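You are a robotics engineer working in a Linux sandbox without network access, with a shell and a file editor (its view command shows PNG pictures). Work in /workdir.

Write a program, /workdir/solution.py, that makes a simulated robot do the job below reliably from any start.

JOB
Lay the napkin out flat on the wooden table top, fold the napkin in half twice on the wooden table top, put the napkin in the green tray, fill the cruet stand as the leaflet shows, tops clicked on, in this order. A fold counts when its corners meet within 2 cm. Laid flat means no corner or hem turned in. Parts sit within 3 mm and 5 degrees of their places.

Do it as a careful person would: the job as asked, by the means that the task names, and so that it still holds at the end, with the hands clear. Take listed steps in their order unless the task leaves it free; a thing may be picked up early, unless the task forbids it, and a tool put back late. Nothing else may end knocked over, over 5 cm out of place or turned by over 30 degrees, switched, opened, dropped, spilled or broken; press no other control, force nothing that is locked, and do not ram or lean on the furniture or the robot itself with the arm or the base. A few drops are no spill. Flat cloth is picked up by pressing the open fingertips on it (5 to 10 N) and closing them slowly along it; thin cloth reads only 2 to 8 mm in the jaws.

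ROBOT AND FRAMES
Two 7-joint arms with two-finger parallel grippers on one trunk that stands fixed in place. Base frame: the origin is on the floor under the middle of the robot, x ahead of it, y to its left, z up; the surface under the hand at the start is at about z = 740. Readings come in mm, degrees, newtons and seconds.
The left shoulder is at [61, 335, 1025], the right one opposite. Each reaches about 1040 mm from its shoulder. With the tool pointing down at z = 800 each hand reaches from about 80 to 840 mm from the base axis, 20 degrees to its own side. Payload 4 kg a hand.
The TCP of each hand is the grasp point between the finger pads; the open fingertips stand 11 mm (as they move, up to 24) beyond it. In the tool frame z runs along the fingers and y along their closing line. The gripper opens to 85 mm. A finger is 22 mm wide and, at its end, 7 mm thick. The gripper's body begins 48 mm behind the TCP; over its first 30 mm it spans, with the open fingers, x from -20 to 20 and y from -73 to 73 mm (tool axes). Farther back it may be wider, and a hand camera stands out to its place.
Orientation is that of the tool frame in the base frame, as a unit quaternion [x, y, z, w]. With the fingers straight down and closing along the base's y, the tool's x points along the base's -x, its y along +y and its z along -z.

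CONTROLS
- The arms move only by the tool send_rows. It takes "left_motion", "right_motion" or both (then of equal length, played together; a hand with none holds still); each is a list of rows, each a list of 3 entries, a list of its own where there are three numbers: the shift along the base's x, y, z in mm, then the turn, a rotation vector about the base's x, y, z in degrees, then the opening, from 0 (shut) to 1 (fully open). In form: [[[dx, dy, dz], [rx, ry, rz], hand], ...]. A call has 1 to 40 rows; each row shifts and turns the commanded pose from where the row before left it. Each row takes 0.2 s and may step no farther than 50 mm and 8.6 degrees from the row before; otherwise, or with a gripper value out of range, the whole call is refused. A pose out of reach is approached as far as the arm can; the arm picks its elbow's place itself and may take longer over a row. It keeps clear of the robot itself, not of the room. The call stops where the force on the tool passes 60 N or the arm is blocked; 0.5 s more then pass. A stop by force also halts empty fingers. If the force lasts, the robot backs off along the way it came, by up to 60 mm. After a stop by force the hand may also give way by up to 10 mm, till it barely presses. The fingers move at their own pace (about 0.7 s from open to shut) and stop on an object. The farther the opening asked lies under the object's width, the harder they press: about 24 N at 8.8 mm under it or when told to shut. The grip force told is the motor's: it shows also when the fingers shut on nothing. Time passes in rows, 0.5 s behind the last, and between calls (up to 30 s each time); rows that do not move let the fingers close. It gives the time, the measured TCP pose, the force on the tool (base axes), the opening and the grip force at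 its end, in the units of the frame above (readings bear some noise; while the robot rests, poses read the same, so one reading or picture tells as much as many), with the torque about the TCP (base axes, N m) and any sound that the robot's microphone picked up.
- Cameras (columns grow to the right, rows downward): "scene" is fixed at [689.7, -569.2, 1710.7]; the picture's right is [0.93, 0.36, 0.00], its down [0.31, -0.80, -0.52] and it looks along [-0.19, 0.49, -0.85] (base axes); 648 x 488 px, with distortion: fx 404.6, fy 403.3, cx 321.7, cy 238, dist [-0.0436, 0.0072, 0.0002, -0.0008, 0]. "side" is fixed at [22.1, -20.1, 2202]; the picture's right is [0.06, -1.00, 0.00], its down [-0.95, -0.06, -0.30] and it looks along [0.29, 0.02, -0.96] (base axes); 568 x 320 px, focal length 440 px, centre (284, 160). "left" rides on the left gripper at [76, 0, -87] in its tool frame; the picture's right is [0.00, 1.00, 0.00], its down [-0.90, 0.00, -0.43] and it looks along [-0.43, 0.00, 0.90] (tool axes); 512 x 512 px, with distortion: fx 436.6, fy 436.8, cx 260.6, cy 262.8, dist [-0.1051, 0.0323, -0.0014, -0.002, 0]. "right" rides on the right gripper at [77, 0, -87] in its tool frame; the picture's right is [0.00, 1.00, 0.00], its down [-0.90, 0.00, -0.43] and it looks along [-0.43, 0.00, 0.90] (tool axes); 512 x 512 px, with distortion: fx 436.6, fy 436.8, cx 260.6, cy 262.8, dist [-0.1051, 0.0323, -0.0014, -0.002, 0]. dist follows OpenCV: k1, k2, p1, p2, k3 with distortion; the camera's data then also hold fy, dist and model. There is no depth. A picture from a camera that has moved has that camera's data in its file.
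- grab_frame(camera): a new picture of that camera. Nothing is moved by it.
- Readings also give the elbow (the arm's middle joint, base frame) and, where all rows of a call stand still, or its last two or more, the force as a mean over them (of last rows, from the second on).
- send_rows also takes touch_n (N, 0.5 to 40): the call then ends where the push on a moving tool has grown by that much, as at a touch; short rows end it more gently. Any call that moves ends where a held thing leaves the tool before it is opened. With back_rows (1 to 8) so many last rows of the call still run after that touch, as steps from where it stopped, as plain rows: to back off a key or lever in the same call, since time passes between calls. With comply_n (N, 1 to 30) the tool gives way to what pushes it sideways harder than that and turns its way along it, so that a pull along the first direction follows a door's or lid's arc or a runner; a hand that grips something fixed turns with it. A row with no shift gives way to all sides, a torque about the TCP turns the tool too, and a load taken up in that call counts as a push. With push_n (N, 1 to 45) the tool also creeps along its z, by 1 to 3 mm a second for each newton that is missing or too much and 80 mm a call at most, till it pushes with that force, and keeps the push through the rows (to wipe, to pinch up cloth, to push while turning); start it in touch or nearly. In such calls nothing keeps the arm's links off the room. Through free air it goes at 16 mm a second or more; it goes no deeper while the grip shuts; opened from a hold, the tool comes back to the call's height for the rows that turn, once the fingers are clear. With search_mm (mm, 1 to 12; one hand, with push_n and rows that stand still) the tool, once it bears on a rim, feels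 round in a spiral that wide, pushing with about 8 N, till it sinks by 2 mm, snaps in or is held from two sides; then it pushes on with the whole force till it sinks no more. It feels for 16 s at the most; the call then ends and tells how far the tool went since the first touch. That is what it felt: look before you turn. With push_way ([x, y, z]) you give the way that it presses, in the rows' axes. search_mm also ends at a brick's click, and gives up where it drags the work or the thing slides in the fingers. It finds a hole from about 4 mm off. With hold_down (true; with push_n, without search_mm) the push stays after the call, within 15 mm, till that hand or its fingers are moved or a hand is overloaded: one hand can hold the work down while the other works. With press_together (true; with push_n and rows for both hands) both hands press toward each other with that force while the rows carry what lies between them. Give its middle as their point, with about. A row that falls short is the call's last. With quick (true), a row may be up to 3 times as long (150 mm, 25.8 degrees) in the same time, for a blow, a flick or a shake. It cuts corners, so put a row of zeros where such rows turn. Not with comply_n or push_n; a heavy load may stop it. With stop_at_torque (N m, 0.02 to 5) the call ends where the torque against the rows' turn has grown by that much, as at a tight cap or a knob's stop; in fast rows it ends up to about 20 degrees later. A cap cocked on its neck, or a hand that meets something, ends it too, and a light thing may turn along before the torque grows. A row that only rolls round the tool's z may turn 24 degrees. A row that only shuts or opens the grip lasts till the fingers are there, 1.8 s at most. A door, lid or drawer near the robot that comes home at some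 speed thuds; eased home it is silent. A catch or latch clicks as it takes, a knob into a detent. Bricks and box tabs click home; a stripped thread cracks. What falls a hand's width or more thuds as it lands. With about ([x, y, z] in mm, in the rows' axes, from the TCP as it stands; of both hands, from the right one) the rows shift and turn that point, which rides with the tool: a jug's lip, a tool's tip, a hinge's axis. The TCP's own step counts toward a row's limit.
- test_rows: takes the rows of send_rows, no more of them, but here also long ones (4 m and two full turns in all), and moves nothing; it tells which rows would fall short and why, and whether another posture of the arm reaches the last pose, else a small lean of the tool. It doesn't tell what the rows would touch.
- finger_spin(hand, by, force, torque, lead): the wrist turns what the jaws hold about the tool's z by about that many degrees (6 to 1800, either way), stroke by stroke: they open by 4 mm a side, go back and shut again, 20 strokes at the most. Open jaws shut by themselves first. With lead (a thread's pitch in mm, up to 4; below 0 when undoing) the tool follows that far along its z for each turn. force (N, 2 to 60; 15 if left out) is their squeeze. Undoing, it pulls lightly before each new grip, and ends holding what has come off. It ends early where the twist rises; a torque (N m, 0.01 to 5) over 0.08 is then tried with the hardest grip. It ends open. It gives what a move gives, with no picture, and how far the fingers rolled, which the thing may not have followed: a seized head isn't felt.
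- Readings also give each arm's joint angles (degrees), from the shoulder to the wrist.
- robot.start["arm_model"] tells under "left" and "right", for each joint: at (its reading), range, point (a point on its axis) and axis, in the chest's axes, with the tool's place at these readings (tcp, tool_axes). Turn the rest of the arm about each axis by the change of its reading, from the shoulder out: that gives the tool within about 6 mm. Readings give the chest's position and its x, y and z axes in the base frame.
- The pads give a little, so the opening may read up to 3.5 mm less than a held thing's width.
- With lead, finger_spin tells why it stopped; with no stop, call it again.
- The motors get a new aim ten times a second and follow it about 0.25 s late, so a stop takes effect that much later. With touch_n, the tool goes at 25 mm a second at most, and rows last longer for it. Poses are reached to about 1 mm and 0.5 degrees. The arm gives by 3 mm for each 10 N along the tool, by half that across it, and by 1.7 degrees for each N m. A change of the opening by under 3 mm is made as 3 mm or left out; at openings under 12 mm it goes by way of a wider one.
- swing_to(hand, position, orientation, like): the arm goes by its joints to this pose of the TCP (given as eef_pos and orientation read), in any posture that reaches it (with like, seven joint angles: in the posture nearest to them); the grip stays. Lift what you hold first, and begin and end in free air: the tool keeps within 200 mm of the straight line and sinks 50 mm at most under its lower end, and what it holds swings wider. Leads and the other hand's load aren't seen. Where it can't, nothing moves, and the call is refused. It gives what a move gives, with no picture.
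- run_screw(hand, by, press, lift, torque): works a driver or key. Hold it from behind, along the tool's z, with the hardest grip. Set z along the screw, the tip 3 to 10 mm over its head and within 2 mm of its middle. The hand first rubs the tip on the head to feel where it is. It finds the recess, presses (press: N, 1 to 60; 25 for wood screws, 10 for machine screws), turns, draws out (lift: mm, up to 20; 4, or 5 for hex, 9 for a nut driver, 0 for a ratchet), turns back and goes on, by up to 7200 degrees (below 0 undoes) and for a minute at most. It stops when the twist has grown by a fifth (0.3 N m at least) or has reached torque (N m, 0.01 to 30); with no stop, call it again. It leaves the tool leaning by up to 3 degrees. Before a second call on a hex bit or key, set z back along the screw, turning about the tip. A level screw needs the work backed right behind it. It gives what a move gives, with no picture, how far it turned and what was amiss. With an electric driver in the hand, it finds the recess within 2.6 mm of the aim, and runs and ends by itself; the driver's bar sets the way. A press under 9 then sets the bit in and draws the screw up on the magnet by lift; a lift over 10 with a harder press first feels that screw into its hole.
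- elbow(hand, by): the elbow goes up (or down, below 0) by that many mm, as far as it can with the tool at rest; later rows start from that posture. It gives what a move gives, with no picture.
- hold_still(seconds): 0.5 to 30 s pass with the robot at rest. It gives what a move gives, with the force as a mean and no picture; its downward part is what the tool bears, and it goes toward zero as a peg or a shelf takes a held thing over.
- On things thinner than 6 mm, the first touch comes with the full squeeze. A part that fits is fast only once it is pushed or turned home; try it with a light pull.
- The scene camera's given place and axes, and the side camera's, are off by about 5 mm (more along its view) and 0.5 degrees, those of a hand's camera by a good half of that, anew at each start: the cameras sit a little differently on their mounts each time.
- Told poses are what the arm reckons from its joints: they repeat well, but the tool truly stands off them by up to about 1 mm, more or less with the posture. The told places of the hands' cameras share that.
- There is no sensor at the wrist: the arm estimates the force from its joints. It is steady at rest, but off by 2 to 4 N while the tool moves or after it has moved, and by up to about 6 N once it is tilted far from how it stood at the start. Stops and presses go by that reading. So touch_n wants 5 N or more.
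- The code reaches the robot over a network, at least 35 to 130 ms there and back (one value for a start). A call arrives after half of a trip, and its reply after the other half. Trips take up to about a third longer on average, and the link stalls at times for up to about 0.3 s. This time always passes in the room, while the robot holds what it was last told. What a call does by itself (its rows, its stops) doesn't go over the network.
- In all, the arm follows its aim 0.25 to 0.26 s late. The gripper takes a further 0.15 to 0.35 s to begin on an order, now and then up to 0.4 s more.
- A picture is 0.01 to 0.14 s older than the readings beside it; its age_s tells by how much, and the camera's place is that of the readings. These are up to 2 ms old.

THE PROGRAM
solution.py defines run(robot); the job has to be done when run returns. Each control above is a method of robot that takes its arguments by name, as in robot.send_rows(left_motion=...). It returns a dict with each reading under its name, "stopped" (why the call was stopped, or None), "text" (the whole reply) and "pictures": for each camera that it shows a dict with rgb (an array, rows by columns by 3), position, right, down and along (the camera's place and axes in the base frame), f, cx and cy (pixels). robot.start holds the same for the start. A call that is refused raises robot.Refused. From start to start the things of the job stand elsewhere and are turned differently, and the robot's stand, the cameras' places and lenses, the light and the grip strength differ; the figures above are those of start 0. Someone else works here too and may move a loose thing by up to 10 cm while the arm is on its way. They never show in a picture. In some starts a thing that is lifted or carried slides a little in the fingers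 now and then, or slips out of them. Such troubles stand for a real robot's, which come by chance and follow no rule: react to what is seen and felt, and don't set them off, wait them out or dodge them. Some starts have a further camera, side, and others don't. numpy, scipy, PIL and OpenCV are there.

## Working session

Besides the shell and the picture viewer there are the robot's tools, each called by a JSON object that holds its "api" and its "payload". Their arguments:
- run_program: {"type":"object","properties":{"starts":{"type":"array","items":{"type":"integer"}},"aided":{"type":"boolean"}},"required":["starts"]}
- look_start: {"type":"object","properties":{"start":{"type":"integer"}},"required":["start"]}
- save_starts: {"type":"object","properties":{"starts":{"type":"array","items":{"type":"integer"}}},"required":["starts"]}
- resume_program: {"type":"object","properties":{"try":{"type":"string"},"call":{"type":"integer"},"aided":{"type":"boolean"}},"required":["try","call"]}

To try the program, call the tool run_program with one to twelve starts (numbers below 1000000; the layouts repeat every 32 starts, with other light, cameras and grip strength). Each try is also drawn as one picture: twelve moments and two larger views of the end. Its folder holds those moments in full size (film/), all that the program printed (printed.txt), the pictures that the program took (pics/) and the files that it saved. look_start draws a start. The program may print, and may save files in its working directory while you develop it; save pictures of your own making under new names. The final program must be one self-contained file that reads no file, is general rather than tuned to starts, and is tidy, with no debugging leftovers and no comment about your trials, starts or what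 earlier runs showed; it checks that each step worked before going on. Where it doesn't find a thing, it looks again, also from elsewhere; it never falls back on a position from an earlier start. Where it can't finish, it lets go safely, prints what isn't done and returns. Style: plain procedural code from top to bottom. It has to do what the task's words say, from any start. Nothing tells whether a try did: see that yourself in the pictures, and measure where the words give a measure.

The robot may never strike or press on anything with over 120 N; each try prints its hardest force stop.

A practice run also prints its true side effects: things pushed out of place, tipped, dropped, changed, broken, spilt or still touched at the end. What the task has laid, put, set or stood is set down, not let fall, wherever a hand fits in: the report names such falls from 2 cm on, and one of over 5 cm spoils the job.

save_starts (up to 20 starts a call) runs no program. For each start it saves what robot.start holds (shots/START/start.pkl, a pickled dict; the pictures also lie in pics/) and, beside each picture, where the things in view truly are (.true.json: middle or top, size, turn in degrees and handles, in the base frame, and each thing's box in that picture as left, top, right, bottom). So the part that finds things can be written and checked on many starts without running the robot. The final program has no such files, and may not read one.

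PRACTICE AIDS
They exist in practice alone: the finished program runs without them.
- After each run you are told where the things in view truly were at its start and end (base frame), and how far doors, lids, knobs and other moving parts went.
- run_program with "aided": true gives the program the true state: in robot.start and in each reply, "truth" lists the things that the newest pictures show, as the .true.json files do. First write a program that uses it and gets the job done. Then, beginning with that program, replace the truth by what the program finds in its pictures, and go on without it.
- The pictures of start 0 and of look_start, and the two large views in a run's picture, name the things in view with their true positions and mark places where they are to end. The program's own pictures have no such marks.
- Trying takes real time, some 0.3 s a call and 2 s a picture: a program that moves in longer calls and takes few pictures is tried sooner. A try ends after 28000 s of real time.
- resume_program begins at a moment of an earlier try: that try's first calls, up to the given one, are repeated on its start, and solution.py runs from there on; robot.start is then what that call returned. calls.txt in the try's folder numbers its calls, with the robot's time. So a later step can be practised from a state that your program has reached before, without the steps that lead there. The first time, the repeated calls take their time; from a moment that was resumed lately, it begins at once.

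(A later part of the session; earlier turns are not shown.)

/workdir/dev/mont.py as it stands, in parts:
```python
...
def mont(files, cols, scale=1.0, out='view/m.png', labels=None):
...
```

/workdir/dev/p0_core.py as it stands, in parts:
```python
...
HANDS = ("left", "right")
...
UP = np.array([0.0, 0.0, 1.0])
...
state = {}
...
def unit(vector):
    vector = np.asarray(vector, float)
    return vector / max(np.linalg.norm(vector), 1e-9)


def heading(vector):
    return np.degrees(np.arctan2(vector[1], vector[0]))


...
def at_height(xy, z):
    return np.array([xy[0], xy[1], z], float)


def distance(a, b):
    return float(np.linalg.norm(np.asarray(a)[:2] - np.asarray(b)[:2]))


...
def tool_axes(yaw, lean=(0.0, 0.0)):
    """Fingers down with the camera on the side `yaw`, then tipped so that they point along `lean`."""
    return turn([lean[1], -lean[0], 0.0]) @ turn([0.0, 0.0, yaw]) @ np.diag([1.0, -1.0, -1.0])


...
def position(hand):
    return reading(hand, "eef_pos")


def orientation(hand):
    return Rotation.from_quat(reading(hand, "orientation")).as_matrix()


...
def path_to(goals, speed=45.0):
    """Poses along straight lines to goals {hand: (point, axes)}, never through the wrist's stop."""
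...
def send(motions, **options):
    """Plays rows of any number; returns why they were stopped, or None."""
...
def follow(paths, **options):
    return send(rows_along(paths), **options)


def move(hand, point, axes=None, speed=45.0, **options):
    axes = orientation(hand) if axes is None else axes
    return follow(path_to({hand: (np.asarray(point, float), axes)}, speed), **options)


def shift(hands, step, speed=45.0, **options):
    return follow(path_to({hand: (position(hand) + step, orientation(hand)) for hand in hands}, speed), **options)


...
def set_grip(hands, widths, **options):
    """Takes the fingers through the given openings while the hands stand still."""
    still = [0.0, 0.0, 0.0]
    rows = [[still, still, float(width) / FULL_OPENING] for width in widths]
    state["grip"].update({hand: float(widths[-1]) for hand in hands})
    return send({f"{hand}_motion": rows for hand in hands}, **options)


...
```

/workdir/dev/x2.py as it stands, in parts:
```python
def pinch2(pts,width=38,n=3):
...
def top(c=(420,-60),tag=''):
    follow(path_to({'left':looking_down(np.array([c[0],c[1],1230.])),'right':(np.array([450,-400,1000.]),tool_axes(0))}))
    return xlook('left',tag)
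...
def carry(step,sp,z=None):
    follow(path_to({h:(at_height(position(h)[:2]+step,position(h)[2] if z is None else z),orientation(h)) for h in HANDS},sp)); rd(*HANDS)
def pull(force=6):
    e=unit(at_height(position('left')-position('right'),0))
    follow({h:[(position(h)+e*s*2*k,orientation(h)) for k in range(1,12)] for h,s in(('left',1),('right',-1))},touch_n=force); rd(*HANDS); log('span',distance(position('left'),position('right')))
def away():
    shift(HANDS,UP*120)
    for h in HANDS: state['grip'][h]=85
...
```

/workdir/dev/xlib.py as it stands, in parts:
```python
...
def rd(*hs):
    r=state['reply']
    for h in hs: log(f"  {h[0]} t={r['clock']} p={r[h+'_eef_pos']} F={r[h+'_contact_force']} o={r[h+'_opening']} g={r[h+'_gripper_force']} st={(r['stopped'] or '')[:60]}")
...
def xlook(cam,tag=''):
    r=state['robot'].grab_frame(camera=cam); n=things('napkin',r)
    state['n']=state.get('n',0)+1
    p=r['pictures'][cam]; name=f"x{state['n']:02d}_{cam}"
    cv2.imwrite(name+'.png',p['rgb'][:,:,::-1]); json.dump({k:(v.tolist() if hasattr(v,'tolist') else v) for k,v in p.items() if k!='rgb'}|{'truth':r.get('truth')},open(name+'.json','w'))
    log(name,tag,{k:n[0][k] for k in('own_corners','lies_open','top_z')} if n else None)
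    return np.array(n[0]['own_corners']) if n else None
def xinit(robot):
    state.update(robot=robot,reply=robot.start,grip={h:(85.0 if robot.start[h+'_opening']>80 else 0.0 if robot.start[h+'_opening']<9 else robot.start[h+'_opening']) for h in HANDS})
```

```bash
cd /workdir; cat dev/p0_core.py; cat dev/xlib.py; cat dev/xcloth.py; cat dev/build.sh
```

```text
import cv2
import numpy as np
from scipy import ndimage, optimize
from scipy.spatial.transform import Rotation

# All lengths are in mm and all angles in degrees, in the base frame.
HANDS = ("left", "right")
SHOULDER = {"left": np.array([61.0, 335.0, 1025.0]), "right": np.array([61.0, -335.0, 1025.0])}
UP = np.array([0.0, 0.0, 1.0])
FULL_OPENING = 85.0
CAMERA_IN_TOOL = np.array([76.5, 0.0, -87.0])
CAMERA_PITCH = 25.4
TOOL_LENGTH = 310.0
ARM_REACH = 715.0

# What the program knows: the robot, its last reply, the grips asked for and all that was seen.
state = {}


class Unfinished(Exception):
    """A step of the job could not be done."""


# ---------------------------------------------------------------- geometry

def unit(vector):
    vector = np.asarray(vector, float)
    return vector / max(np.linalg.norm(vector), 1e-9)


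def heading(vector):
    return np.degrees(np.arctan2(vector[1], vector[0]))


def direction(angle):
    return np.array([np.cos(np.radians(angle)), np.sin(np.radians(angle))])


def wrap(angle, period=360.0):
    return (angle + period / 2) % period - period / 2


def at_height(xy, z):
    return np.array([xy[0], xy[1], z], float)


def distance(a, b):
    return float(np.linalg.norm(np.asarray(a)[:2] - np.asarray(b)[:2]))


def turn(rotation_vector):
    return Rotation.from_rotvec(rotation_vector, degrees=True).as_matrix()


def turn_between(first, second):
    return Rotation.from_matrix(second @ first.T).as_rotvec(degrees=True)


def tool_axes(yaw, lean=(0.0, 0.0)):
    """Fingers down with the camera on the side `yaw`, then tipped so that they point along `lean`."""
    return turn([lean[1], -lean[0], 0.0]) @ turn([0.0, 0.0, yaw]) @ np.diag([1.0, -1.0, -1.0])


def yaw_and_lean(axes):
    lean = unit(axes[:2, 2]) * np.degrees(np.arccos(np.clip(-axes[2, 2], -1, 1)))
    return heading(turn([-lean[1], lean[0], 0.0]) @ axes[:, 0]), lean


def bearing(hand, point):
    """The yaw at which the wrist is in the middle of its range."""
    return heading(np.asarray(point)[:2] - SHOULDER[hand][:2])


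def lean_to_reach(hand, point):
    """The least outward lean of the fingers that brings a point into reach."""
    outward = direction(bearing(hand, point))
    for angle in range(0, 60, 2):
        wrist = point - TOOL_LENGTH * tool_axes(0.0, outward * angle)[:, 2]
        if np.linalg.norm(wrist - SHOULDER[hand]) < ARM_REACH:
            break
    return outward * angle


# ---------------------------------------------------------------- motion

def reading(hand, name):
    return np.array(state["reply"][f"{hand}_{name}"], float)


def position(hand):
    return reading(hand, "eef_pos")


def orientation(hand):
    return Rotation.from_quat(reading(hand, "orientation")).as_matrix()


def opening(hand):
    return float(reading(hand, "opening"))


def wound_yaw(hand):
    """The hand's yaw, with the full turn that its last joint stands in."""
    model = state["robot"].start["arm_model"][hand]
    sense = -np.sign(np.dot(model["axis"][6], model["tool_axes"][2]))
    rough = sense * reading(hand, "joint angles")[6] + bearing(hand, position(hand))
    return rough + wrap(yaw_and_lean(orientation(hand))[0] - rough)


def path_to(goals, speed=45.0):
    """Poses along straight lines to goals {hand: (point, axes)}, never through the wrist's stop."""
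    ends = {}
    for hand, (point, axes) in goals.items():
        yaw, lean = yaw_and_lean(axes)
        yaw = bearing(hand, point) + wrap(yaw - bearing(hand, point))
        ends[hand] = (np.r_[position(hand), wound_yaw(hand), yaw_and_lean(orientation(hand))[1]],
                      np.r_[point, yaw, lean])
    turn_rate = min(8.0, speed / 3 + 1)
    count = max(max(np.linalg.norm((b - a)[:3]) / speed, np.linalg.norm((b - a)[3:]) / turn_rate)
                for a, b in ends.values())
    shares = np.linspace(0, 1, int(count) + 2)[1:]
    return {hand: [(v[:3], tool_axes(v[3], v[4:])) for v in a + np.outer(shares, b - a)]
            for hand, (a, b) in ends.items()}


def rows_along(paths):
    motions = {}
    for hand, path in paths.items():
        poses = [(position(hand), orientation(hand))] + list(path)
        motions[f"{hand}_motion"] = [
            [(b[0] - a[0]).tolist(), turn_between(a[1], b[1]).tolist(), state["grip"][hand] / FULL_OPENING]
            for a, b in zip(poses, poses[1:])]
    return motions


def send(motions, **options):
    """Plays rows of any number; returns why they were stopped, or None."""
    for first in range(0, len(next(iter(motions.values()))), 40):
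        part = {name: rows[first:first + 40] for name, rows in motions.items()}
        state["reply"] = state["robot"].send_rows(**part, **options)
        if state["reply"]["stopped"]:
            break
    return state["reply"]["stopped"]


def follow(paths, **options):
    return send(rows_along(paths), **options)


def move(hand, point, axes=None, speed=45.0, **options):
    axes = orientation(hand) if axes is None else axes
    return follow(path_to({hand: (np.asarray(point, float), axes)}, speed), **options)


def shift(hands, step, speed=45.0, **options):
    return follow(path_to({hand: (position(hand) + step, orientation(hand)) for hand in hands}, speed), **options)


def in_reach(paths):
    motions = {name: rows[:40] for name, rows in rows_along(paths).items()}
    return "fall short" not in state["robot"].test_rows(**motions)["text"]


def set_grip(hands, widths, **options):
    """Takes the fingers through the given openings while the hands stand still."""
    still = [0.0, 0.0, 0.0]
    rows = [[still, still, float(width) / FULL_OPENING] for width in widths]
    state["grip"].update({hand: float(widths[-1]) for hand in hands})
    return send({f"{hand}_motion": rows for hand in hands}, **options)


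def fingertip_reach(width):
    """How far the fingertips stand beyond the TCP at an opening."""
    return float(np.interp(width, [0, 20, 35, 50, 65, 75, 85], [24.4, 24.2, 23.3, 21.5, 18.5, 15.4, 11.0]))


# ---------------------------------------------------------------- cameras

def project(picture, points):
    """Pixel places of points."""
    offset = np.asarray(points, float) - picture["position"]
    depth = np.maximum(offset @ picture["along"], 1.0)
    x = np.clip(offset @ picture["right"] / depth, -1.2, 1.2)
    y = np.clip(offset @ picture["down"] / depth, -1.2, 1.2)
    k1, k2, p1, p2, k3 = picture.get("dist", np.zeros(5))
    r = x * x + y * y
    scale = 1 + r * (k1 + r * (k2 + r * k3))
    return np.stack([picture["cx"] + picture["f"] * (x * scale + 2 * p1 * x * y + p2 * (r + 2 * x * x)),
                     picture["cy"] + picture.get("fy", picture["f"]) * (y * scale + p1 * (r + 2 * y * y) + 2 * p2 * x * y)], -1)


def sight_lines(picture, pixels):
    """Unit vectors from the camera through pixels."""
    matrix = np.array([[picture["f"], 0, picture["cx"]], [0, picture.get("fy", picture["f"]), picture["cy"]], [0, 0, 1]])
    flat = cv2.undistortPoints(np.asarray(pixels, float).reshape(-1, 1, 2), matrix,
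                               np.asarray(picture.get("dist", np.zeros(5)), float)).reshape(-1, 2)
    lines = np.outer(flat[:, 0], picture["right"]) + np.outer(flat[:, 1], picture["down"]) + picture["along"]
    return lines / np.linalg.norm(lines, axis=1, keepdims=True)


def on_level(picture, pixels, z):
    """Where the sight lines through pixels meet the level z."""
    lines = sight_lines(picture, pixels)
    return picture["position"] + lines * ((z - picture["position"][2]) / lines[:, 2:])


def looking_down(camera_point, yaw=0.0, lean=(0.0, 0.0)):
    """The hand's pose that puts its camera at a point, looking down but for `lean`."""
    axes = turn([lean[1], -lean[0], 0.0]) @ tool_axes(yaw, direction(yaw) * CAMERA_PITCH)
    return camera_point - axes @ CAMERA_IN_TOOL, axes


import time, json, pickle
LOG=open('log.txt','w')
def log(*a):
    print(*a,file=LOG,flush=True)
def rd(*hs):
    r=state['reply']
    for h in hs: log(f"  {h[0]} t={r['clock']} p={r[h+'_eef_pos']} F={r[h+'_contact_force']} o={r[h+'_opening']} g={r[h+'_gripper_force']} st={(r['stopped'] or '')[:60]}")
def things(name,r=None):
    return [t for t in (r or state['reply']).get('truth') or [] if t['name']==name]
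def xlook(cam,tag=''):
    r=state['robot'].grab_frame(camera=cam); n=things('napkin',r)
    state['n']=state.get('n',0)+1
    p=r['pictures'][cam]; name=f"x{state['n']:02d}_{cam}"
    cv2.imwrite(name+'.png',p['rgb'][:,:,::-1]); json.dump({k:(v.tolist() if hasattr(v,'tolist') else v) for k,v in p.items() if k!='rgb'}|{'truth':r.get('truth')},open(name+'.json','w'))
    log(name,tag,{k:n[0][k] for k in('own_corners','lies_open','top_z')} if n else None)
    return np.array(n[0]['own_corners']) if n else None
def xinit(robot):
    state.update(robot=robot,reply=robot.start,grip={h:(85.0 if robot.start[h+'_opening']>80 else 0.0 if robot.start[h+'_opening']<9 else robot.start[h+'_opening']) for h in HANDS})
def pinch2(pts,width=38,n=3):
    hs=list(pts)
    for h in hs: state['grip'][h]=width
    follow(path_to({h:(at_height(p[0],900),p[1]) for h,p in pts.items()}))
    follow(path_to({h:(at_height(p[0],771),p[1]) for h,p in pts.items()},30))
    set_grip(hs,[width]*7,push_n=8); rd(*hs)
    set_grip(hs,list(np.linspace(width,0,n+1)[1:]),push_n=7); rd(*hs)
    shift(hs,UP*12,10); rd(*hs)
    assert all(opening(h)>0.7 for h in hs)
def top(c=(420,-60),tag=''):
    follow(path_to({'left':looking_down(np.array([c[0],c[1],1230.])),'right':(np.array([450,-400,1000.]),tool_axes(0))}))
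    return xlook('left',tag)
def stretch():
    steps={h:[(position(h)+[0,s*3*k,0],orientation(h)) for k in range(1,30)] for h,s in(('left',1),('right',-1))}
    follow(steps,touch_n=6); rd(*HANDS); log('span',distance(position('left'),position('right')))
def go(x,z,sp,lean=0,yc=None,span=None):
    P={h:position(h) for h in HANDS}
    yc=(P['left'][1]+P['right'][1])/2 if yc is None else yc; span=span or distance(P['left'],P['right'])
    follow(path_to({h:(np.array([x,yc+s*span/2,z]),tool_axes(0,(lean,0))) for h,s in(('left',1),('right',-1))},sp)); rd(*HANDS)
def unpinch(width,push=4):
    set_grip(HANDS,[0]*4,push_n=push); rd(*HANDS)
    n=3
    send({f'{h}_motion':[[[0,s*width/2/n,0],[0,0,0],width*(k+1)/n/85] for k in range(n)]+[[[0,0,0],[0,0,0],width/85]]*2 for h,s in(('left',1),('right',-1))},push_n=push); rd(*HANDS)
    for h in HANDS: state['grip'][h]=width
def carry(step,sp,z=None):
    follow(path_to({h:(at_height(position(h)[:2]+step,position(h)[2] if z is None else z),orientation(h)) for h in HANDS},sp)); rd(*HANDS)
def pull(force=6):
    e=unit(at_height(position('left')-position('right'),0))
    follow({h:[(position(h)+e*s*2*k,orientation(h)) for k in range(1,12)] for h,s in(('left',1),('right',-1))},touch_n=force); rd(*HANDS); log('span',distance(position('left'),position('right')))
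def away():
    shift(HANDS,UP*120)
    for h in HANDS: state['grip'][h]=85
def tcp_for(xy,axes): return xy-axes[:2,2]*24
#!/bin/bash
# build.sh [experiment]: assembles solution.py
cd /workdir
if [ -n "$1" ]; then cat dev/p[0-8]*.py dev/xlib.py dev/$1.py > solution.py; else cat dev/p[0-9]*.py > solution.py; fi
python3 -m py_compile solution.py && wc -l solution.py
```

```bash
cd /workdir; tail -n +38 dev/x2.py; cat runs/013_start2/log.txt | tail -40; cat runs/013_start2/calls.txt | tail -40; ls runs/013_start2; cat dev/cam.py dev/truth.py dev/mont.py
```

```text
    pinch2({'left':(C[2]-e*15+n*28,tool_axes(yaw-180)),'right':(C[1]+e*15+n*28,tool_axes(yaw))},38,5)
    carry(np.array([-150,0]),35,1080); pull()
    carry(np.array([-170,-55-(position('left')[1]+position('right')[1])/2]),40); carry(np.array([10,0]),30,1040); carry(np.array([275,0]),25,785); carry(np.array([10,0]),15,770)
    set_grip(HANDS,[0]*4,push_n=4); rd(*HANDS)
    send({f'{h}_motion':[[[19/3,0,0],[0,0,0],38*(k+1)/3/85] for k in range(3)]+[[[0,0,0],[0,0,0],38/85]]*2 for h in HANDS},push_n=4); rd(*HANDS)
    for h in HANDS: state['grip'][h]=38
    away(); C=top((400,-60),'flat')[:,:2]
    move('left',[350,100,1000],tool_axes(0))
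    a=(C[3]+C[0])/2; b=(C[1]+C[2])/2; e=unit(b-a); d=np.array([-e[1],e[0]]); yaw=heading(e)
    pinch2({'left':(a+e*16-d*14,tool_axes(yaw)),'right':(b-e*16-d*14,tool_axes(yaw))},38,5)
    carry(-d*30,20,940); pull(); carry(-d*45,20); xlook('scene'); carry(d*10,10,920); carry(d*150,15,778); carry(d*15,10,772)
    set_grip(HANDS,[12,24]); away(); C=top((400,-60),'fold1')[:,:2]
    move('left',[400,100,1000],tool_axes(0))
    a=(C[3]+C[0])/2; b=(C[1]+C[2])/2; e=unit(b-a); d=np.array([-e[1],e[0]]); yaw=heading(d); m=(a+b)/2-e*14
    A={'left':tool_axes(yaw,-d*12),'right':tool_axes(yaw-180,d*12)}
    pinch2({'left':(tcp_for(m+d*130,A['left']),A['left']),'right':(tcp_for(m+d*20,A['right']),A['right'])},42,5)
    carry(-e*30,20,940); carry(-e*45,20); xlook('scene'); carry(e*10,10,920); carry(e*150,15,781); carry(e*15,10,776)
    set_grip(HANDS,[12,24]); away(); C=top((400,-60),'fold2')[:,:2]
x01_left  {'own_corners': [[273.0, -196.0, 743.0], [572.0, -200.0, 759.0], [580.0, 93.0, 757.0], [272.0, 90.0, 741.0]], 'lies_open': 0.92, 'top_z': 759.0}
  l t=126.3 p=[552.6, 78.3, 763.8] F=[-0.4, -1.7, 8.3] o=38.1 g=0.2 st=
  r t=126.3 p=[544.7, -184.5, 763.9] F=[-0.6, -1.2, 8.2] o=38.1 g=1.1 st=
  l t=129.5 p=[552.6, 77.9, 765.0] F=[0.6, 0.2, 5.7] o=1.9 g=34.0 st=
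  r t=129.5 p=[546.4, -184.5, 765.4] F=[1.1, -2.6, 7.4] o=1.9 g=25.3 st=
  l t=130.4 p=[551.5, 78.3, 773.8] F=[0.7, 0.3, -1.4] o=1.9 g=34.1 st=
  r t=130.4 p=[544.1, -184.3, 772.7] F=[-1.4, -1.0, 0.0] o=1.9 g=25.2 st=
  l t=132.9 p=[401.2, 78.7, 1079.5] F=[0.7, 0.1, -1.0] o=1.9 g=33.2 st=
  r t=132.9 p=[393.7, -185.2, 1079.8] F=[0.4, -1.8, -0.1] o=1.9 g=24.6 st=
  l t=134.7 p=[400.9, 84.1, 1080.0] F=[0.1, -0.5, -0.5] o=1.9 g=33.7 st=stopped in row 6 (left hand): the force on the tool changed 
  r t=134.7 p=[393.6, -190.9, 1080.3] F=[-0.9, 1.9, -0.1] o=1.9 g=24.8 st=stopped in row 6 (left hand): the force on the tool changed 
span 275.0968738462871
  l t=136.3 p=[230.9, 82.8, 1079.7] F=[0.5, -2.4, -0.8] o=1.9 g=33.9 st=
  r t=136.3 p=[223.6, -193.1, 1079.9] F=[0.6, 1.5, 1.3] o=1.9 g=25.0 st=
  l t=137.2 p=[241.3, 82.4, 1040.3] F=[-0.4, -2.7, 0.0] o=1.9 g=33.9 st=
  r t=137.2 p=[233.5, -193.3, 1040.0] F=[1.8, 2.1, 0.6] o=1.9 g=24.7 st=
  l t=140.9 p=[516.5, 82.4, 784.5] F=[-0.2, -1.2, -1.1] o=1.9 g=33.5 st=
  r t=140.9 p=[509.0, -192.3, 786.0] F=[-0.4, 2.9, 1.4] o=1.9 g=24.7 st=
  l t=141.9 p=[527.1, 82.3, 770.3] F=[0.9, -3.1, 0.8] o=1.9 g=33.8 st=
  r t=141.9 p=[518.8, -191.8, 769.6] F=[1.3, 3.2, -0.3] o=1.9 g=24.3 st=
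  l t=143.2 p=[526.8, 82.3, 767.5] F=[0.5, -4.5, 2.1] o=1.9 g=33.5 st=
  r t=143.2 p=[518.8, -191.5, 768.2] F=[0.5, 3.3, 4.5] o=1.9 g=24.6 st=
  l t=144.8 p=[545.9, 83.8, 764.4] F=[1.0, -0.1, -0.5] o=38.4 g=0.0 st=
  r t=144.8 p=[537.7, -193.5, 764.9] F=[-0.3, -0.1, 1.7] o=38.4 g=0.0 st=
x02_left flat {'own_corners': [[255.0, -202.0, 743.0], [565.0, -201.0, 746.0], [566.0, 89.0, 741.0], [262.0, 103.0, 741.0]], 'lies_open': 0.9, 'top_z': 769.0}
  l t=157.8 p=[274.4, -64.5, 763.6] F=[-1.1, 1.9, 9.0] o=38.4 g=1.7 st=
  r t=157.8 p=[549.7, -68.4, 762.4] F=[-2.0, 0.0, 7.7] o=38.4 g=0.3 st=
  l t=165.7 p=[274.6, -65.8, 765.1] F=[0.5, -0.1, 8.5] o=1.9 g=33.4 st=
  r t=165.7 p=[549.9, -70.5, 763.6] F=[-1.5, -3.1, 7.1] o=0.0 g=11.8 st=
  l t=166.7 p=[274.3, -63.6, 772.6] F=[1.1, -1.1, -1.7] o=1.9 g=33.2 st=
  r t=166.7 p=[549.5, -69.1, 772.9] F=[-2.1, -1.4, 1.3] o=0.0 g=11.2 st=
45 85.8 s send_rows
46 88.0 s send_rows
47 90.0 s send_rows
48 97.9 s send_rows
49 99.4 s send_rows
50 102.2 s send_rows
51 103.7 s send_rows
52 105.1 s send_rows
53 106.8 s send_rows
54 110.5 s send_rows
55 111.7 s send_rows
56 113.0 s send_rows
57 114.5 s send_rows
58 115.7 s send_rows
59 117.8 s send_rows
60 117.9 s grab_frame
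61 117.9 s grab_frame
62 119.6 s send_rows
63 122.7 s send_rows
64 124.4 s send_rows
65 126.3 s send_rows
66 129.5 s send_rows
67 130.4 s send_rows
68 132.9 s send_rows
69 134.7 s send_rows
70 136.3 s send_rows
71 137.2 s send_rows
72 140.9 s send_rows
73 141.9 s send_rows
74 143.2 s send_rows
75 144.8 s send_rows
76 145.9 s send_rows
77 148.8 s send_rows
78 148.9 s grab_frame
79 150.7 s send_rows
80 153.6 s send_rows
81 155.9 s send_rows
82 157.8 s send_rows
83 165.7 s send_rows
84 166.7 s send_rows
calls.txt
film
film.png
log.txt
pics
printed.txt
solution.py
x01_left.json
x01_left.png
x02_left.json
x02_left.png
import numpy as np, cv2, json
def load(png):
    c=json.load(open(png[:-4]+'.json')); c={k:(np.array(v,float) if isinstance(v,list) and k!='truth' else v) for k,v in c.items()}
    c['rgb']=cv2.imread(png)[:,:,::-1].copy(); return c
def project(c,P):
    d=np.asarray(P,float)-c['position']; z=d@c['along']; x=d@c['right']/z; y=d@c['down']/z
    k1,k2,p1,p2,k3=c.get('dist',np.zeros(5)); r=x*x+y*y; s=1+r*(k1+r*(k2+r*k3))
    return np.stack([c['cx']+c['f']*(x*s+2*p1*x*y+p2*(r+2*x*x)),c['cy']+c.get('fy',c['f'])*(y*s+p1*(r+2*y*y)+2*p2*x*y)],-1)
def ortho(c,centre,half,z,mm):
    n=int(2*half/mm); g=(np.arange(n)-(n-1)/2)*mm
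    X,Y=np.meshgrid(centre[0]-g,centre[1]-g,indexing='ij')
    uv=project(c,np.stack([X,Y,np.full_like(X,z)],-1)).astype(np.float32)
    return cv2.remap(c['rgb'],uv[...,0],uv[...,1],cv2.INTER_CUBIC)
import json,glob,numpy as np
def truth(s):
    out=[]
    for f in sorted(glob.glob(f'/workdir/shots/{s%32}/pics/*.true.json')):
        for t in json.load(open(f))['things']:
            c=t.get('centre',t.get('top'))
            if not any(o['name']==t['name'] and o.get('centre',o.get('top'))==c for o in out): out.append(t)
    return out
import sys, cv2, numpy as np
def mont(files, cols, scale=1.0, out='view/m.png', labels=None):
    ims=[]
    for i,f in enumerate(files):
        im=cv2.imread(f) if isinstance(f,str) else f.copy()
        if im is None: im=np.zeros((100,100,3),np.uint8)
        if scale!=1: im=cv2.resize(im,None,fx=scale,fy=scale,interpolation=cv2.INTER_AREA if scale<1 else cv2.INTER_CUBIC)
        lab=labels[i] if labels else (f[-32:] if isinstance(f,str) else str(i))
        cv2.putText(im,str(lab),(3,14),0,0.45,(0,255,255),1)
        ims.append(im)
    h=max(i.shape[0] for i in ims); w=max(i.shape[1] for i in ims)
    rows=(len(ims)+cols-1)//cols
    M=np.zeros((rows*h,cols*w,3),np.uint8)
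    for i,im in enumerate(ims):
        M[(i//cols)*h:(i//cols)*h+im.shape[0],(i%cols)*w:(i%cols)*w+im.shape[1]]=im
    cv2.imwrite(out,M)
if __name__=='__main__':
    mont(sys.argv[4:],int(sys.argv[2]),float(sys.argv[3]),sys.argv[1])
```

View /workdir/runs/013_start2/x02_left.png

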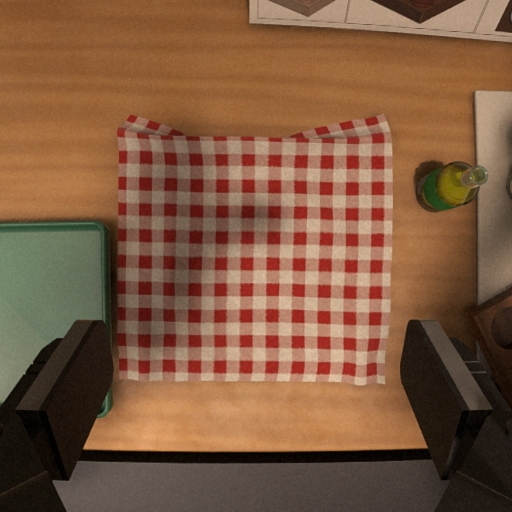

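View /workdir/start0/pics/000_scene.png

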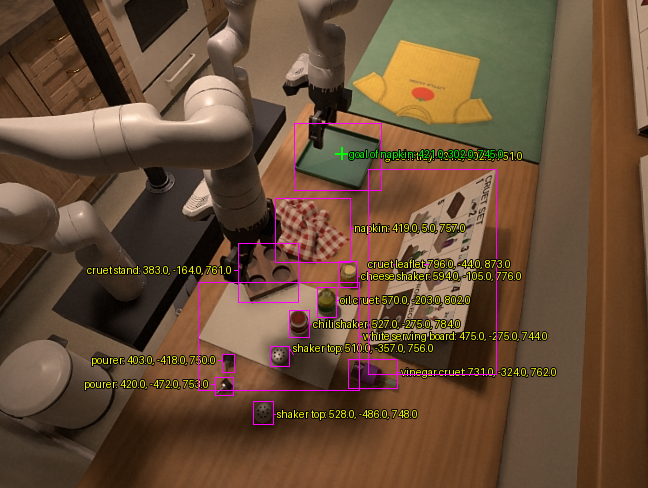

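```bash
cd /workdir
cat dev/xcloth.py > dev/x2.py; cat >> dev/x2.py <<'E'
def smooth(C):
    # left hem C3-C2, right hem C0-C1
    for share in (0.23,0.77):
        a=C[3]+(C[2]-C[3])*share; b=C[0]+(C[1]-C[0])*share; e=unit(a-b); yaw=heading(e)
        for h in HANDS: state['grip'][h]=85
        P={'left':(a-e*12,tool_axes(yaw)),'right':(b+e*12,tool_axes(yaw-180))}
        follow(path_to({h:(at_height(p[0],800),p[1]) for h,p in P.items()}))
        follow(path_to({h:(at_height(p[0],758),p[1]) for h,p in P.items()},25))
        set_grip(HANDS,[85]*5,push_n=5); rd(*HANDS)
        gain=(314-distance(a,b))/2
        send({f'{h}_motion':[[[*(e*s*gain/5),0],[0,0,0],1]]*5 for h,s in(('left',1),('right',-1))},push_n=4); rd(*HANDS)
        shift(HANDS,UP*45)
def run(robot):
    xinit(robot)
    C=xlook('left')[:,:2]
    move('left',[400,150,1000],tool_axes(0))
    smooth(C)
    away(); C=top((400,-60),'flat')[:,:2]
    move('left',[350,100,1000],tool_axes(0))
    a=(C[3]+C[0])/2; b=(C[1]+C[2])/2; e=unit(b-a); d=np.array([-e[1],e[0]]); yaw=heading(e)
    pinch2({'left':(a+e*16,tool_axes(yaw)),'right':(b-e*16,tool_axes(yaw))},38,5)
    carry(-d*30,20,940); pull(); carry(-d*85,25); carry(d*10,10,915); carry(d*150,15,778); xlook('scene','laid'); carry(d*60,10,772); xlook('scene','dragged')
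    set_grip(HANDS,[12,24]); away(); C=top((400,-60),'fold1')[:,:2]
E
dev/build.sh x2
```

```text
286 solution.py
```

{"api": "resume_program", "payload": {"try": "011_start2", "call": 60, "aided": true}}

```text
start 2: the program ran to its end; ended at 170 s after 33 calls; force stops 0; side effects: none; picture: runs/014_start2/film.png
truly, at the start (base frame, mm): napkin middle [413.0, -124.0, 754.0], its own corners [[389.0, -79.0, 741.0], [450.0, -66.0, 788.0], [554.0, -162.0, 741.0], [339.0, -196.0, 741.0]], 35% lying open; wooden table top top [585.0, -285.0, 740.0], turned -90.0 degrees; napkin tray top [332.0, 219.0, 745.0], turned -90.0 degrees; cruet stand middle [308.0, -381.0, 761.0], turned 27.0 degrees; oil cruet middle [474.0, -260.0, 794.0], turned 125.0 degrees; vinegar cruet middle [566.0, -471.0, 802.0], turned -141.0 degrees; cheese shaker middle [482.0, -365.0, 784.0], turned 81.0 degrees; chili shaker middle [475.0, -497.0, 784.0], turned 147.0 degrees; pourer middle [262.0, -571.0, 753.0], turned -100.0 degrees; pourer middle [379.0, -608.0, 753.0], turned 142.0 degrees; shaker top middle [454.0, -619.0, 748.0], turned 133.0 degrees; shaker top middle [585.0, -614.0, 748.0], turned -24.0 degrees; white serving board middle [425.0, -425.0, 744.0], turned -90.0 degrees; green tray middle [332.0, 219.0, 751.0], turned -90.0 degrees; cruet leaflet middle [756.0, -264.0, 873.0], turned -93.0 degrees
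truly, at the end (base frame, mm): napkin middle [432.0, -6.0, 744.0], its own corners [[271.0, -86.0, 742.0], [579.0, -74.0, 760.0], [600.0, -46.0, 741.0], [284.0, -84.0, 741.0]], 50% lying open; wooden table top top [585.0, -285.0, 740.0], turned -90.0 degrees; napkin tray top [332.0, 219.0, 745.0], turned -90.0 degrees; cruet stand middle [308.0, -381.0, 761.0], turned 27.0 degrees; oil cruet middle [474.0, -260.0, 794.0], turned 125.0 degrees; vinegar cruet middle [566.0, -471.0, 802.0], turned -141.0 degrees; cheese shaker middle [482.0, -365.0, 784.0], turned 81.0 degrees; chili shaker middle [475.0, -497.0, 784.0], turned 147.0 degrees; pourer middle [262.0, -571.0, 753.0], turned -100.0 degrees; pourer middle [379.0, -608.0, 753.0], turned 142.0 degrees; shaker top middle [454.0, -619.0, 748.0], turned 133.0 degrees; shaker top middle [585.0, -614.0, 748.0], turned -24.0 degrees; white serving board middle [425.0, -425.0, 744.0], turned -90.0 degrees; cruet leaflet middle [756.0, -264.0, 873.0], turned -93.0 degrees
```

```bash
cd /workdir; cut -c1-170 runs/014_start2/log.txt; python3 dev/mont.py view/a.png 3 0.9 runs/014_start2/x0{1_left,2_left,5_left,3_scene,4_scene}.png
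```

```text
x01_left  {'own_corners': [[273.0, -196.0, 743.0], [572.0, -200.0, 759.0], [580.0, 93.0, 757.0], [272.0, 90.0, 741.0]], 'lies_open': 0.92, 'top_z': 759.0}
  l t=125.4 p=[342.6, 78.6, 751.9] F=[0.3, -1.9, 5.1] o=85.1 g=0.5 st=
  r t=125.4 p=[342.4, -184.4, 751.9] F=[-0.7, 0.3, 6.3] o=85.1 g=0.0 st=
  l t=127.0 p=[342.3, 90.9, 752.2] F=[1.9, -5.4, 0.4] o=85.1 g=0.4 st=
  r t=127.0 p=[342.4, -196.7, 752.0] F=[-0.8, 2.5, 2.8] o=85.1 g=0.3 st=
  l t=132.1 p=[508.7, 79.8, 751.9] F=[0.3, 1.5, 7.6] o=85.8 g=0.1 st=
  r t=132.1 p=[502.3, -186.5, 753.3] F=[-0.5, -0.8, 1.4] o=85.1 g=0.0 st=
  l t=133.7 p=[509.4, 89.6, 751.9] F=[0.8, -1.9, 2.2] o=85.1 g=0.1 st=
  r t=133.7 p=[503.1, -196.6, 751.8] F=[0.2, 1.9, 5.4] o=85.1 g=0.1 st=
x02_left flat {'own_corners': [[271.0, -208.0, 742.0], [577.0, -200.0, 759.0], [584.0, 98.0, 753.0], [272.0, 103.0, 741.0]], 'lies_open': 0.98, 'top_z': 759.0}
  l t=146.3 p=[288.1, -53.4, 763.7] F=[-0.1, 1.6, 7.6] o=38.1 g=0.9 st=
  r t=146.3 p=[565.4, -51.9, 763.6] F=[-2.6, -0.2, 8.3] o=38.1 g=0.9 st=
  l t=150.3 p=[288.2, -53.7, 765.2] F=[1.5, 3.1, 7.6] o=1.9 g=33.3 st=
  r t=150.3 p=[565.4, -51.6, 765.1] F=[-0.4, -0.7, 6.9] o=1.9 g=32.1 st=
  l t=151.2 p=[288.0, -53.0, 772.9] F=[0.8, 1.2, -1.7] o=1.9 g=34.1 st=
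  r t=151.2 p=[564.1, -52.3, 772.7] F=[0.6, -0.3, 0.9] o=1.9 g=32.8 st=
  l t=153.7 p=[288.5, -80.3, 929.6] F=[0.7, 0.7, -0.6] o=1.9 g=34.1 st=
  r t=153.7 p=[564.6, -81.7, 940.8] F=[0.2, -0.5, 1.2] o=1.9 g=32.6 st=
  l t=155.3 p=[284.5, -80.2, 929.7] F=[3.5, -0.6, -1.8] o=1.9 g=33.9 st=stopped in row 5 (left hand): the force on the tool changed 
  r t=155.3 p=[568.1, -80.6, 939.3] F=[-2.4, 0.5, 0.5] o=1.9 g=32.2 st=stopped in row 5 (left hand): the force on the tool changed 
span 283.6002820873068
  l t=156.6 p=[284.7, -165.9, 928.6] F=[3.2, 0.4, -2.2] o=1.9 g=33.2 st=
  r t=156.6 p=[568.6, -166.4, 940.3] F=[-4.3, 0.3, -0.1] o=1.9 g=32.5 st=
  l t=157.9 p=[284.7, -155.9, 915.3] F=[4.1, 0.3, -1.7] o=1.9 g=33.9 st=
  r t=157.9 p=[568.5, -156.5, 914.7] F=[-2.8, -2.1, -0.8] o=1.9 g=32.2 st=
  l t=161.3 p=[283.6, -6.7, 778.6] F=[3.6, 0.4, -0.5] o=1.9 g=33.4 st=
  r t=161.3 p=[567.4, -5.9, 777.4] F=[-2.8, -0.1, 0.9] o=1.9 g=32.6 st=
x03_scene laid {'own_corners': [[270.0, -144.0, 742.0], [578.0, -136.0, 760.0], [600.0, -109.0, 741.0], [282.0, -139.0, 741.0]], 'lies_open': 0.48, 'top_z': 769.0}
  l t=163.3 p=[283.4, 52.6, 772.3] F=[4.4, -0.5, -1.8] o=1.9 g=33.5 st=
  r t=163.3 p=[567.0, 54.2, 771.4] F=[-2.1, -3.2, 0.8] o=1.9 g=32.9 st=
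x04_scene dragged {'own_corners': [[271.0, -88.0, 742.0], [580.0, -74.0, 760.0], [601.0, -46.0, 741.0], [284.0, -85.0, 741.0]], 'lies_open': 0.48, 'top_z': 763.0}
x05_left fold1 {'own_corners': [[271.0, -86.0, 742.0], [579.0, -74.0, 760.0], [600.0, -46.0, 741.0], [284.0, -84.0, 741.0]], 'lies_open': 0.5, 'top_z': 760.0}
```

View /workdir/view/a.png

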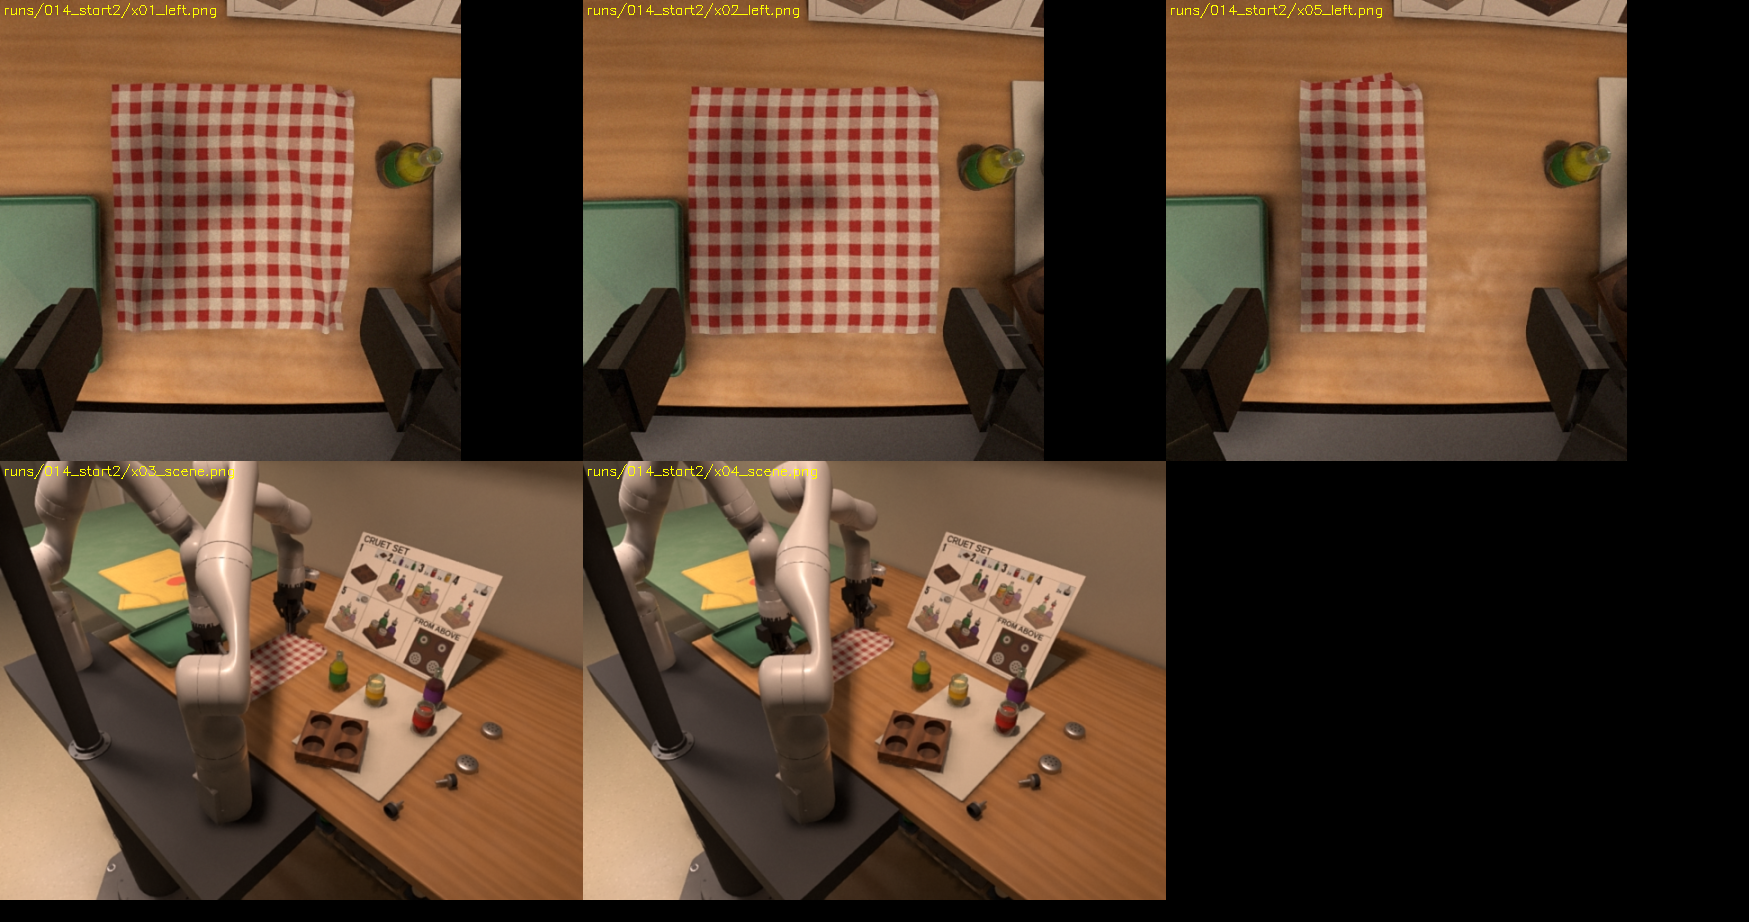

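```bash
cd /workdir; python3 - <<'E'
import cv2,sys
sys.path.insert(0,'dev')
from mont import mont
L=[]
for f in ('x01','x02','x05'):
    im=cv2.imread(f'runs/014_start2/{f}_left.png'); L.append(im[65:185,110:410])
mont(L,1,3,'view/a.png')
E
```

```text
(no output)
```

View /workdir/view/a.png

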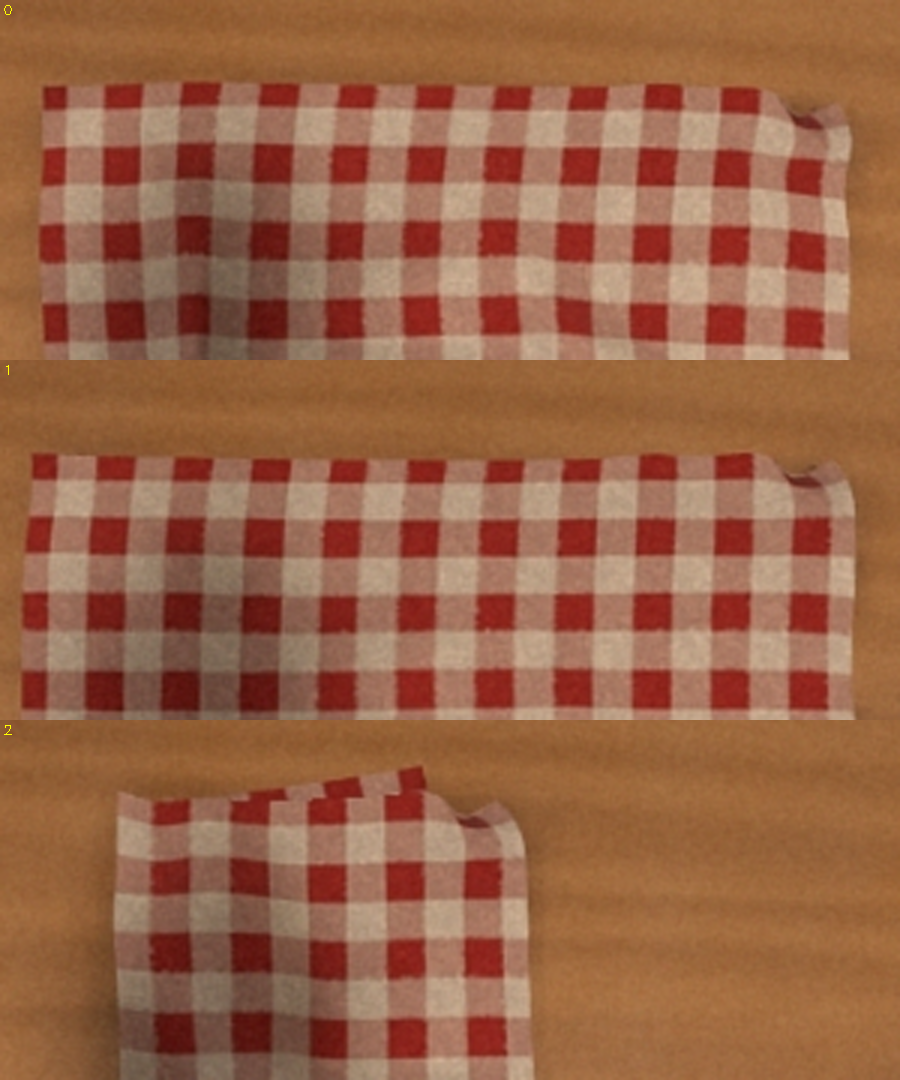

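```bash
cd /workdir; cat dev/xcloth.py > dev/x2.py; cat >> dev/x2.py <<'E'
def smooth(C):
    # left hem C3-C2, right hem C0-C1
    for share in (0.18,0.82):
        a=C[3]+(C[2]-C[3])*share; b=C[0]+(C[1]-C[0])*share; e=unit(a-b); yaw=heading(e)
        for h in HANDS: state['grip'][h]=85
        P={'left':(a-e*12,tool_axes(yaw)),'right':(b+e*12,tool_axes(yaw-180))}
        follow(path_to({h:(at_height(p[0]-e*s*20,800),p[1]) for (h,p),s in zip(P.items(),(1,-1))}))
        follow(path_to({h:(at_height(p[0]-e*s*20,772),p[1]) for (h,p),s in zip(P.items(),(1,-1))},25))
        follow(path_to({h:(at_height(p[0],755),p[1]) for h,p in P.items()},10))
        set_grip(HANDS,[85]*4,push_n=5); rd(*HANDS)
        gain=(316-distance(a,b))/2
        send({f'{h}_motion':[[[*(e*s*gain/5),0],[0,0,0],1]]*5 for h,s in(('left',1),('right',-1))},push_n=4); rd(*HANDS)
        shift(HANDS,UP*45)
def lay(step,z0,z1,n=20):
    P={h:position(h) for h in HANDS}
    follow({h:[(at_height(P[h][:2]+step*t,z1+(z0-z1)*(1-t**1.6)),orientation(h)) for t in np.linspace(0,1,n+1)] for h in HANDS}); rd(*HANDS)
def run(robot):
    xinit(robot)
    C=xlook('left')[:,:2]
    move('left',[400,150,1000],tool_axes(0))
    smooth(C)
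    away(); C=top((400,-60),'flat')[:,:2]
    move('left',[350,100,1000],tool_axes(0))
    a=(C[3]+C[0])/2; b=(C[1]+C[2])/2; e=unit(b-a); d=np.array([-e[1],e[0]]); yaw=heading(e)
    pinch2({'left':(a+e*16,tool_axes(yaw)),'right':(b-e*16,tool_axes(yaw))},38,5)
    carry(-d*30,20,930); pull(); carry(-d*115,25,925); xlook('scene','hang'); lay(d*230,905,770); xlook('scene','laid')
    set_grip(HANDS,[12,24]); away(); C=top((400,-60),'fold1')[:,:2]
E
dev/build.sh x2
```

```text
290 solution.py
```

{"api": "resume_program", "payload": {"try": "011_start2", "call": 60, "aided": true}}

```text
start 2: the program ran to its end; ended at 178 s after 33 calls; force stops 0; side effects: none; picture: runs/015_start2/film.png
truly, at the start (base frame, mm): napkin middle [413.0, -124.0, 754.0], its own corners [[389.0, -79.0, 741.0], [450.0, -66.0, 788.0], [554.0, -162.0, 741.0], [339.0, -196.0, 741.0]], 35% lying open; wooden table top top [585.0, -285.0, 740.0], turned -90.0 degrees; napkin tray top [332.0, 219.0, 745.0], turned -90.0 degrees; cruet stand middle [308.0, -381.0, 761.0], turned 27.0 degrees; oil cruet middle [474.0, -260.0, 794.0], turned 125.0 degrees; vinegar cruet middle [566.0, -471.0, 802.0], turned -141.0 degrees; cheese shaker middle [482.0, -365.0, 784.0], turned 81.0 degrees; chili shaker middle [475.0, -497.0, 784.0], turned 147.0 degrees; pourer middle [262.0, -571.0, 753.0], turned -100.0 degrees; pourer middle [379.0, -608.0, 753.0], turned 142.0 degrees; shaker top middle [454.0, -619.0, 748.0], turned 133.0 degrees; shaker top middle [585.0, -614.0, 748.0], turned -24.0 degrees; white serving board middle [425.0, -425.0, 744.0], turned -90.0 degrees; green tray middle [332.0, 219.0, 751.0], turned -90.0 degrees; cruet leaflet middle [756.0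, -264.0, 873.0], turned -93.0 degrees
truly, at the end (base frame, mm): napkin middle [430.0, -35.0, 742.0], its own corners [[273.0, -113.0, 742.0], [584.0, -103.0, 753.0], [591.0, -102.0, 741.0], [275.0, -112.0, 741.0]], 52% lying open; wooden table top top [585.0, -285.0, 740.0], turned -90.0 degrees; napkin tray top [332.0, 219.0, 745.0], turned -90.0 degrees; cruet stand middle [308.0, -381.0, 761.0], turned 27.0 degrees; oil cruet middle [474.0, -260.0, 794.0], turned 125.0 degrees; vinegar cruet middle [566.0, -471.0, 802.0], turned -141.0 degrees; cheese shaker middle [482.0, -365.0, 784.0], turned 81.0 degrees; chili shaker middle [475.0, -497.0, 784.0], turned 147.0 degrees; pourer middle [262.0, -571.0, 753.0], turned -100.0 degrees; pourer middle [379.0, -608.0, 753.0], turned 142.0 degrees; shaker top middle [454.0, -619.0, 748.0], turned 133.0 degrees; shaker top middle [585.0, -614.0, 748.0], turned -24.0 degrees; white serving board middle [425.0, -425.0, 744.0], turned -90.0 degrees; cruet leaflet middle [756.0, -264.0, 873.0], turned -93.0 degrees
```

```bash
cd /workdir; R=$(ls -d runs/* | tail -1); grep -v "^  " $R/log.txt | cut -c1-200; python3 dev/mont.py view/a.png 2 1 $R/x0{2_left,5_left,3_scene,4_scene}.png
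```

```text
x01_left  {'own_corners': [[273.0, -196.0, 743.0], [572.0, -200.0, 759.0], [580.0, 93.0, 757.0], [272.0, 90.0, 741.0]], 'lies_open': 0.92, 'top_z': 759.0}
x02_left flat {'own_corners': [[273.0, -212.0, 742.0], [582.0, -210.0, 749.0], [586.0, 99.0, 751.0], [275.0, 103.0, 741.0]], 'lies_open': 0.98, 'top_z': 751.0}
span 287.4000173973551
x03_scene hang {'own_corners': [[273.0, -221.0, 760.0], [578.0, -245.0, 774.0], [586.0, -205.0, 766.0], [275.0, -215.0, 759.0]], 'lies_open': 0.11, 'top_z': 917.0}
x04_scene laid {'own_corners': [[274.0, -113.0, 742.0], [586.0, -103.0, 753.0], [593.0, -101.0, 741.0], [276.0, -112.0, 741.0]], 'lies_open': 0.46, 'top_z': 762.0}
x05_left fold1 {'own_corners': [[273.0, -113.0, 742.0], [584.0, -103.0, 753.0], [591.0, -102.0, 741.0], [275.0, -112.0, 741.0]], 'lies_open': 0.52, 'top_z': 754.0}
```

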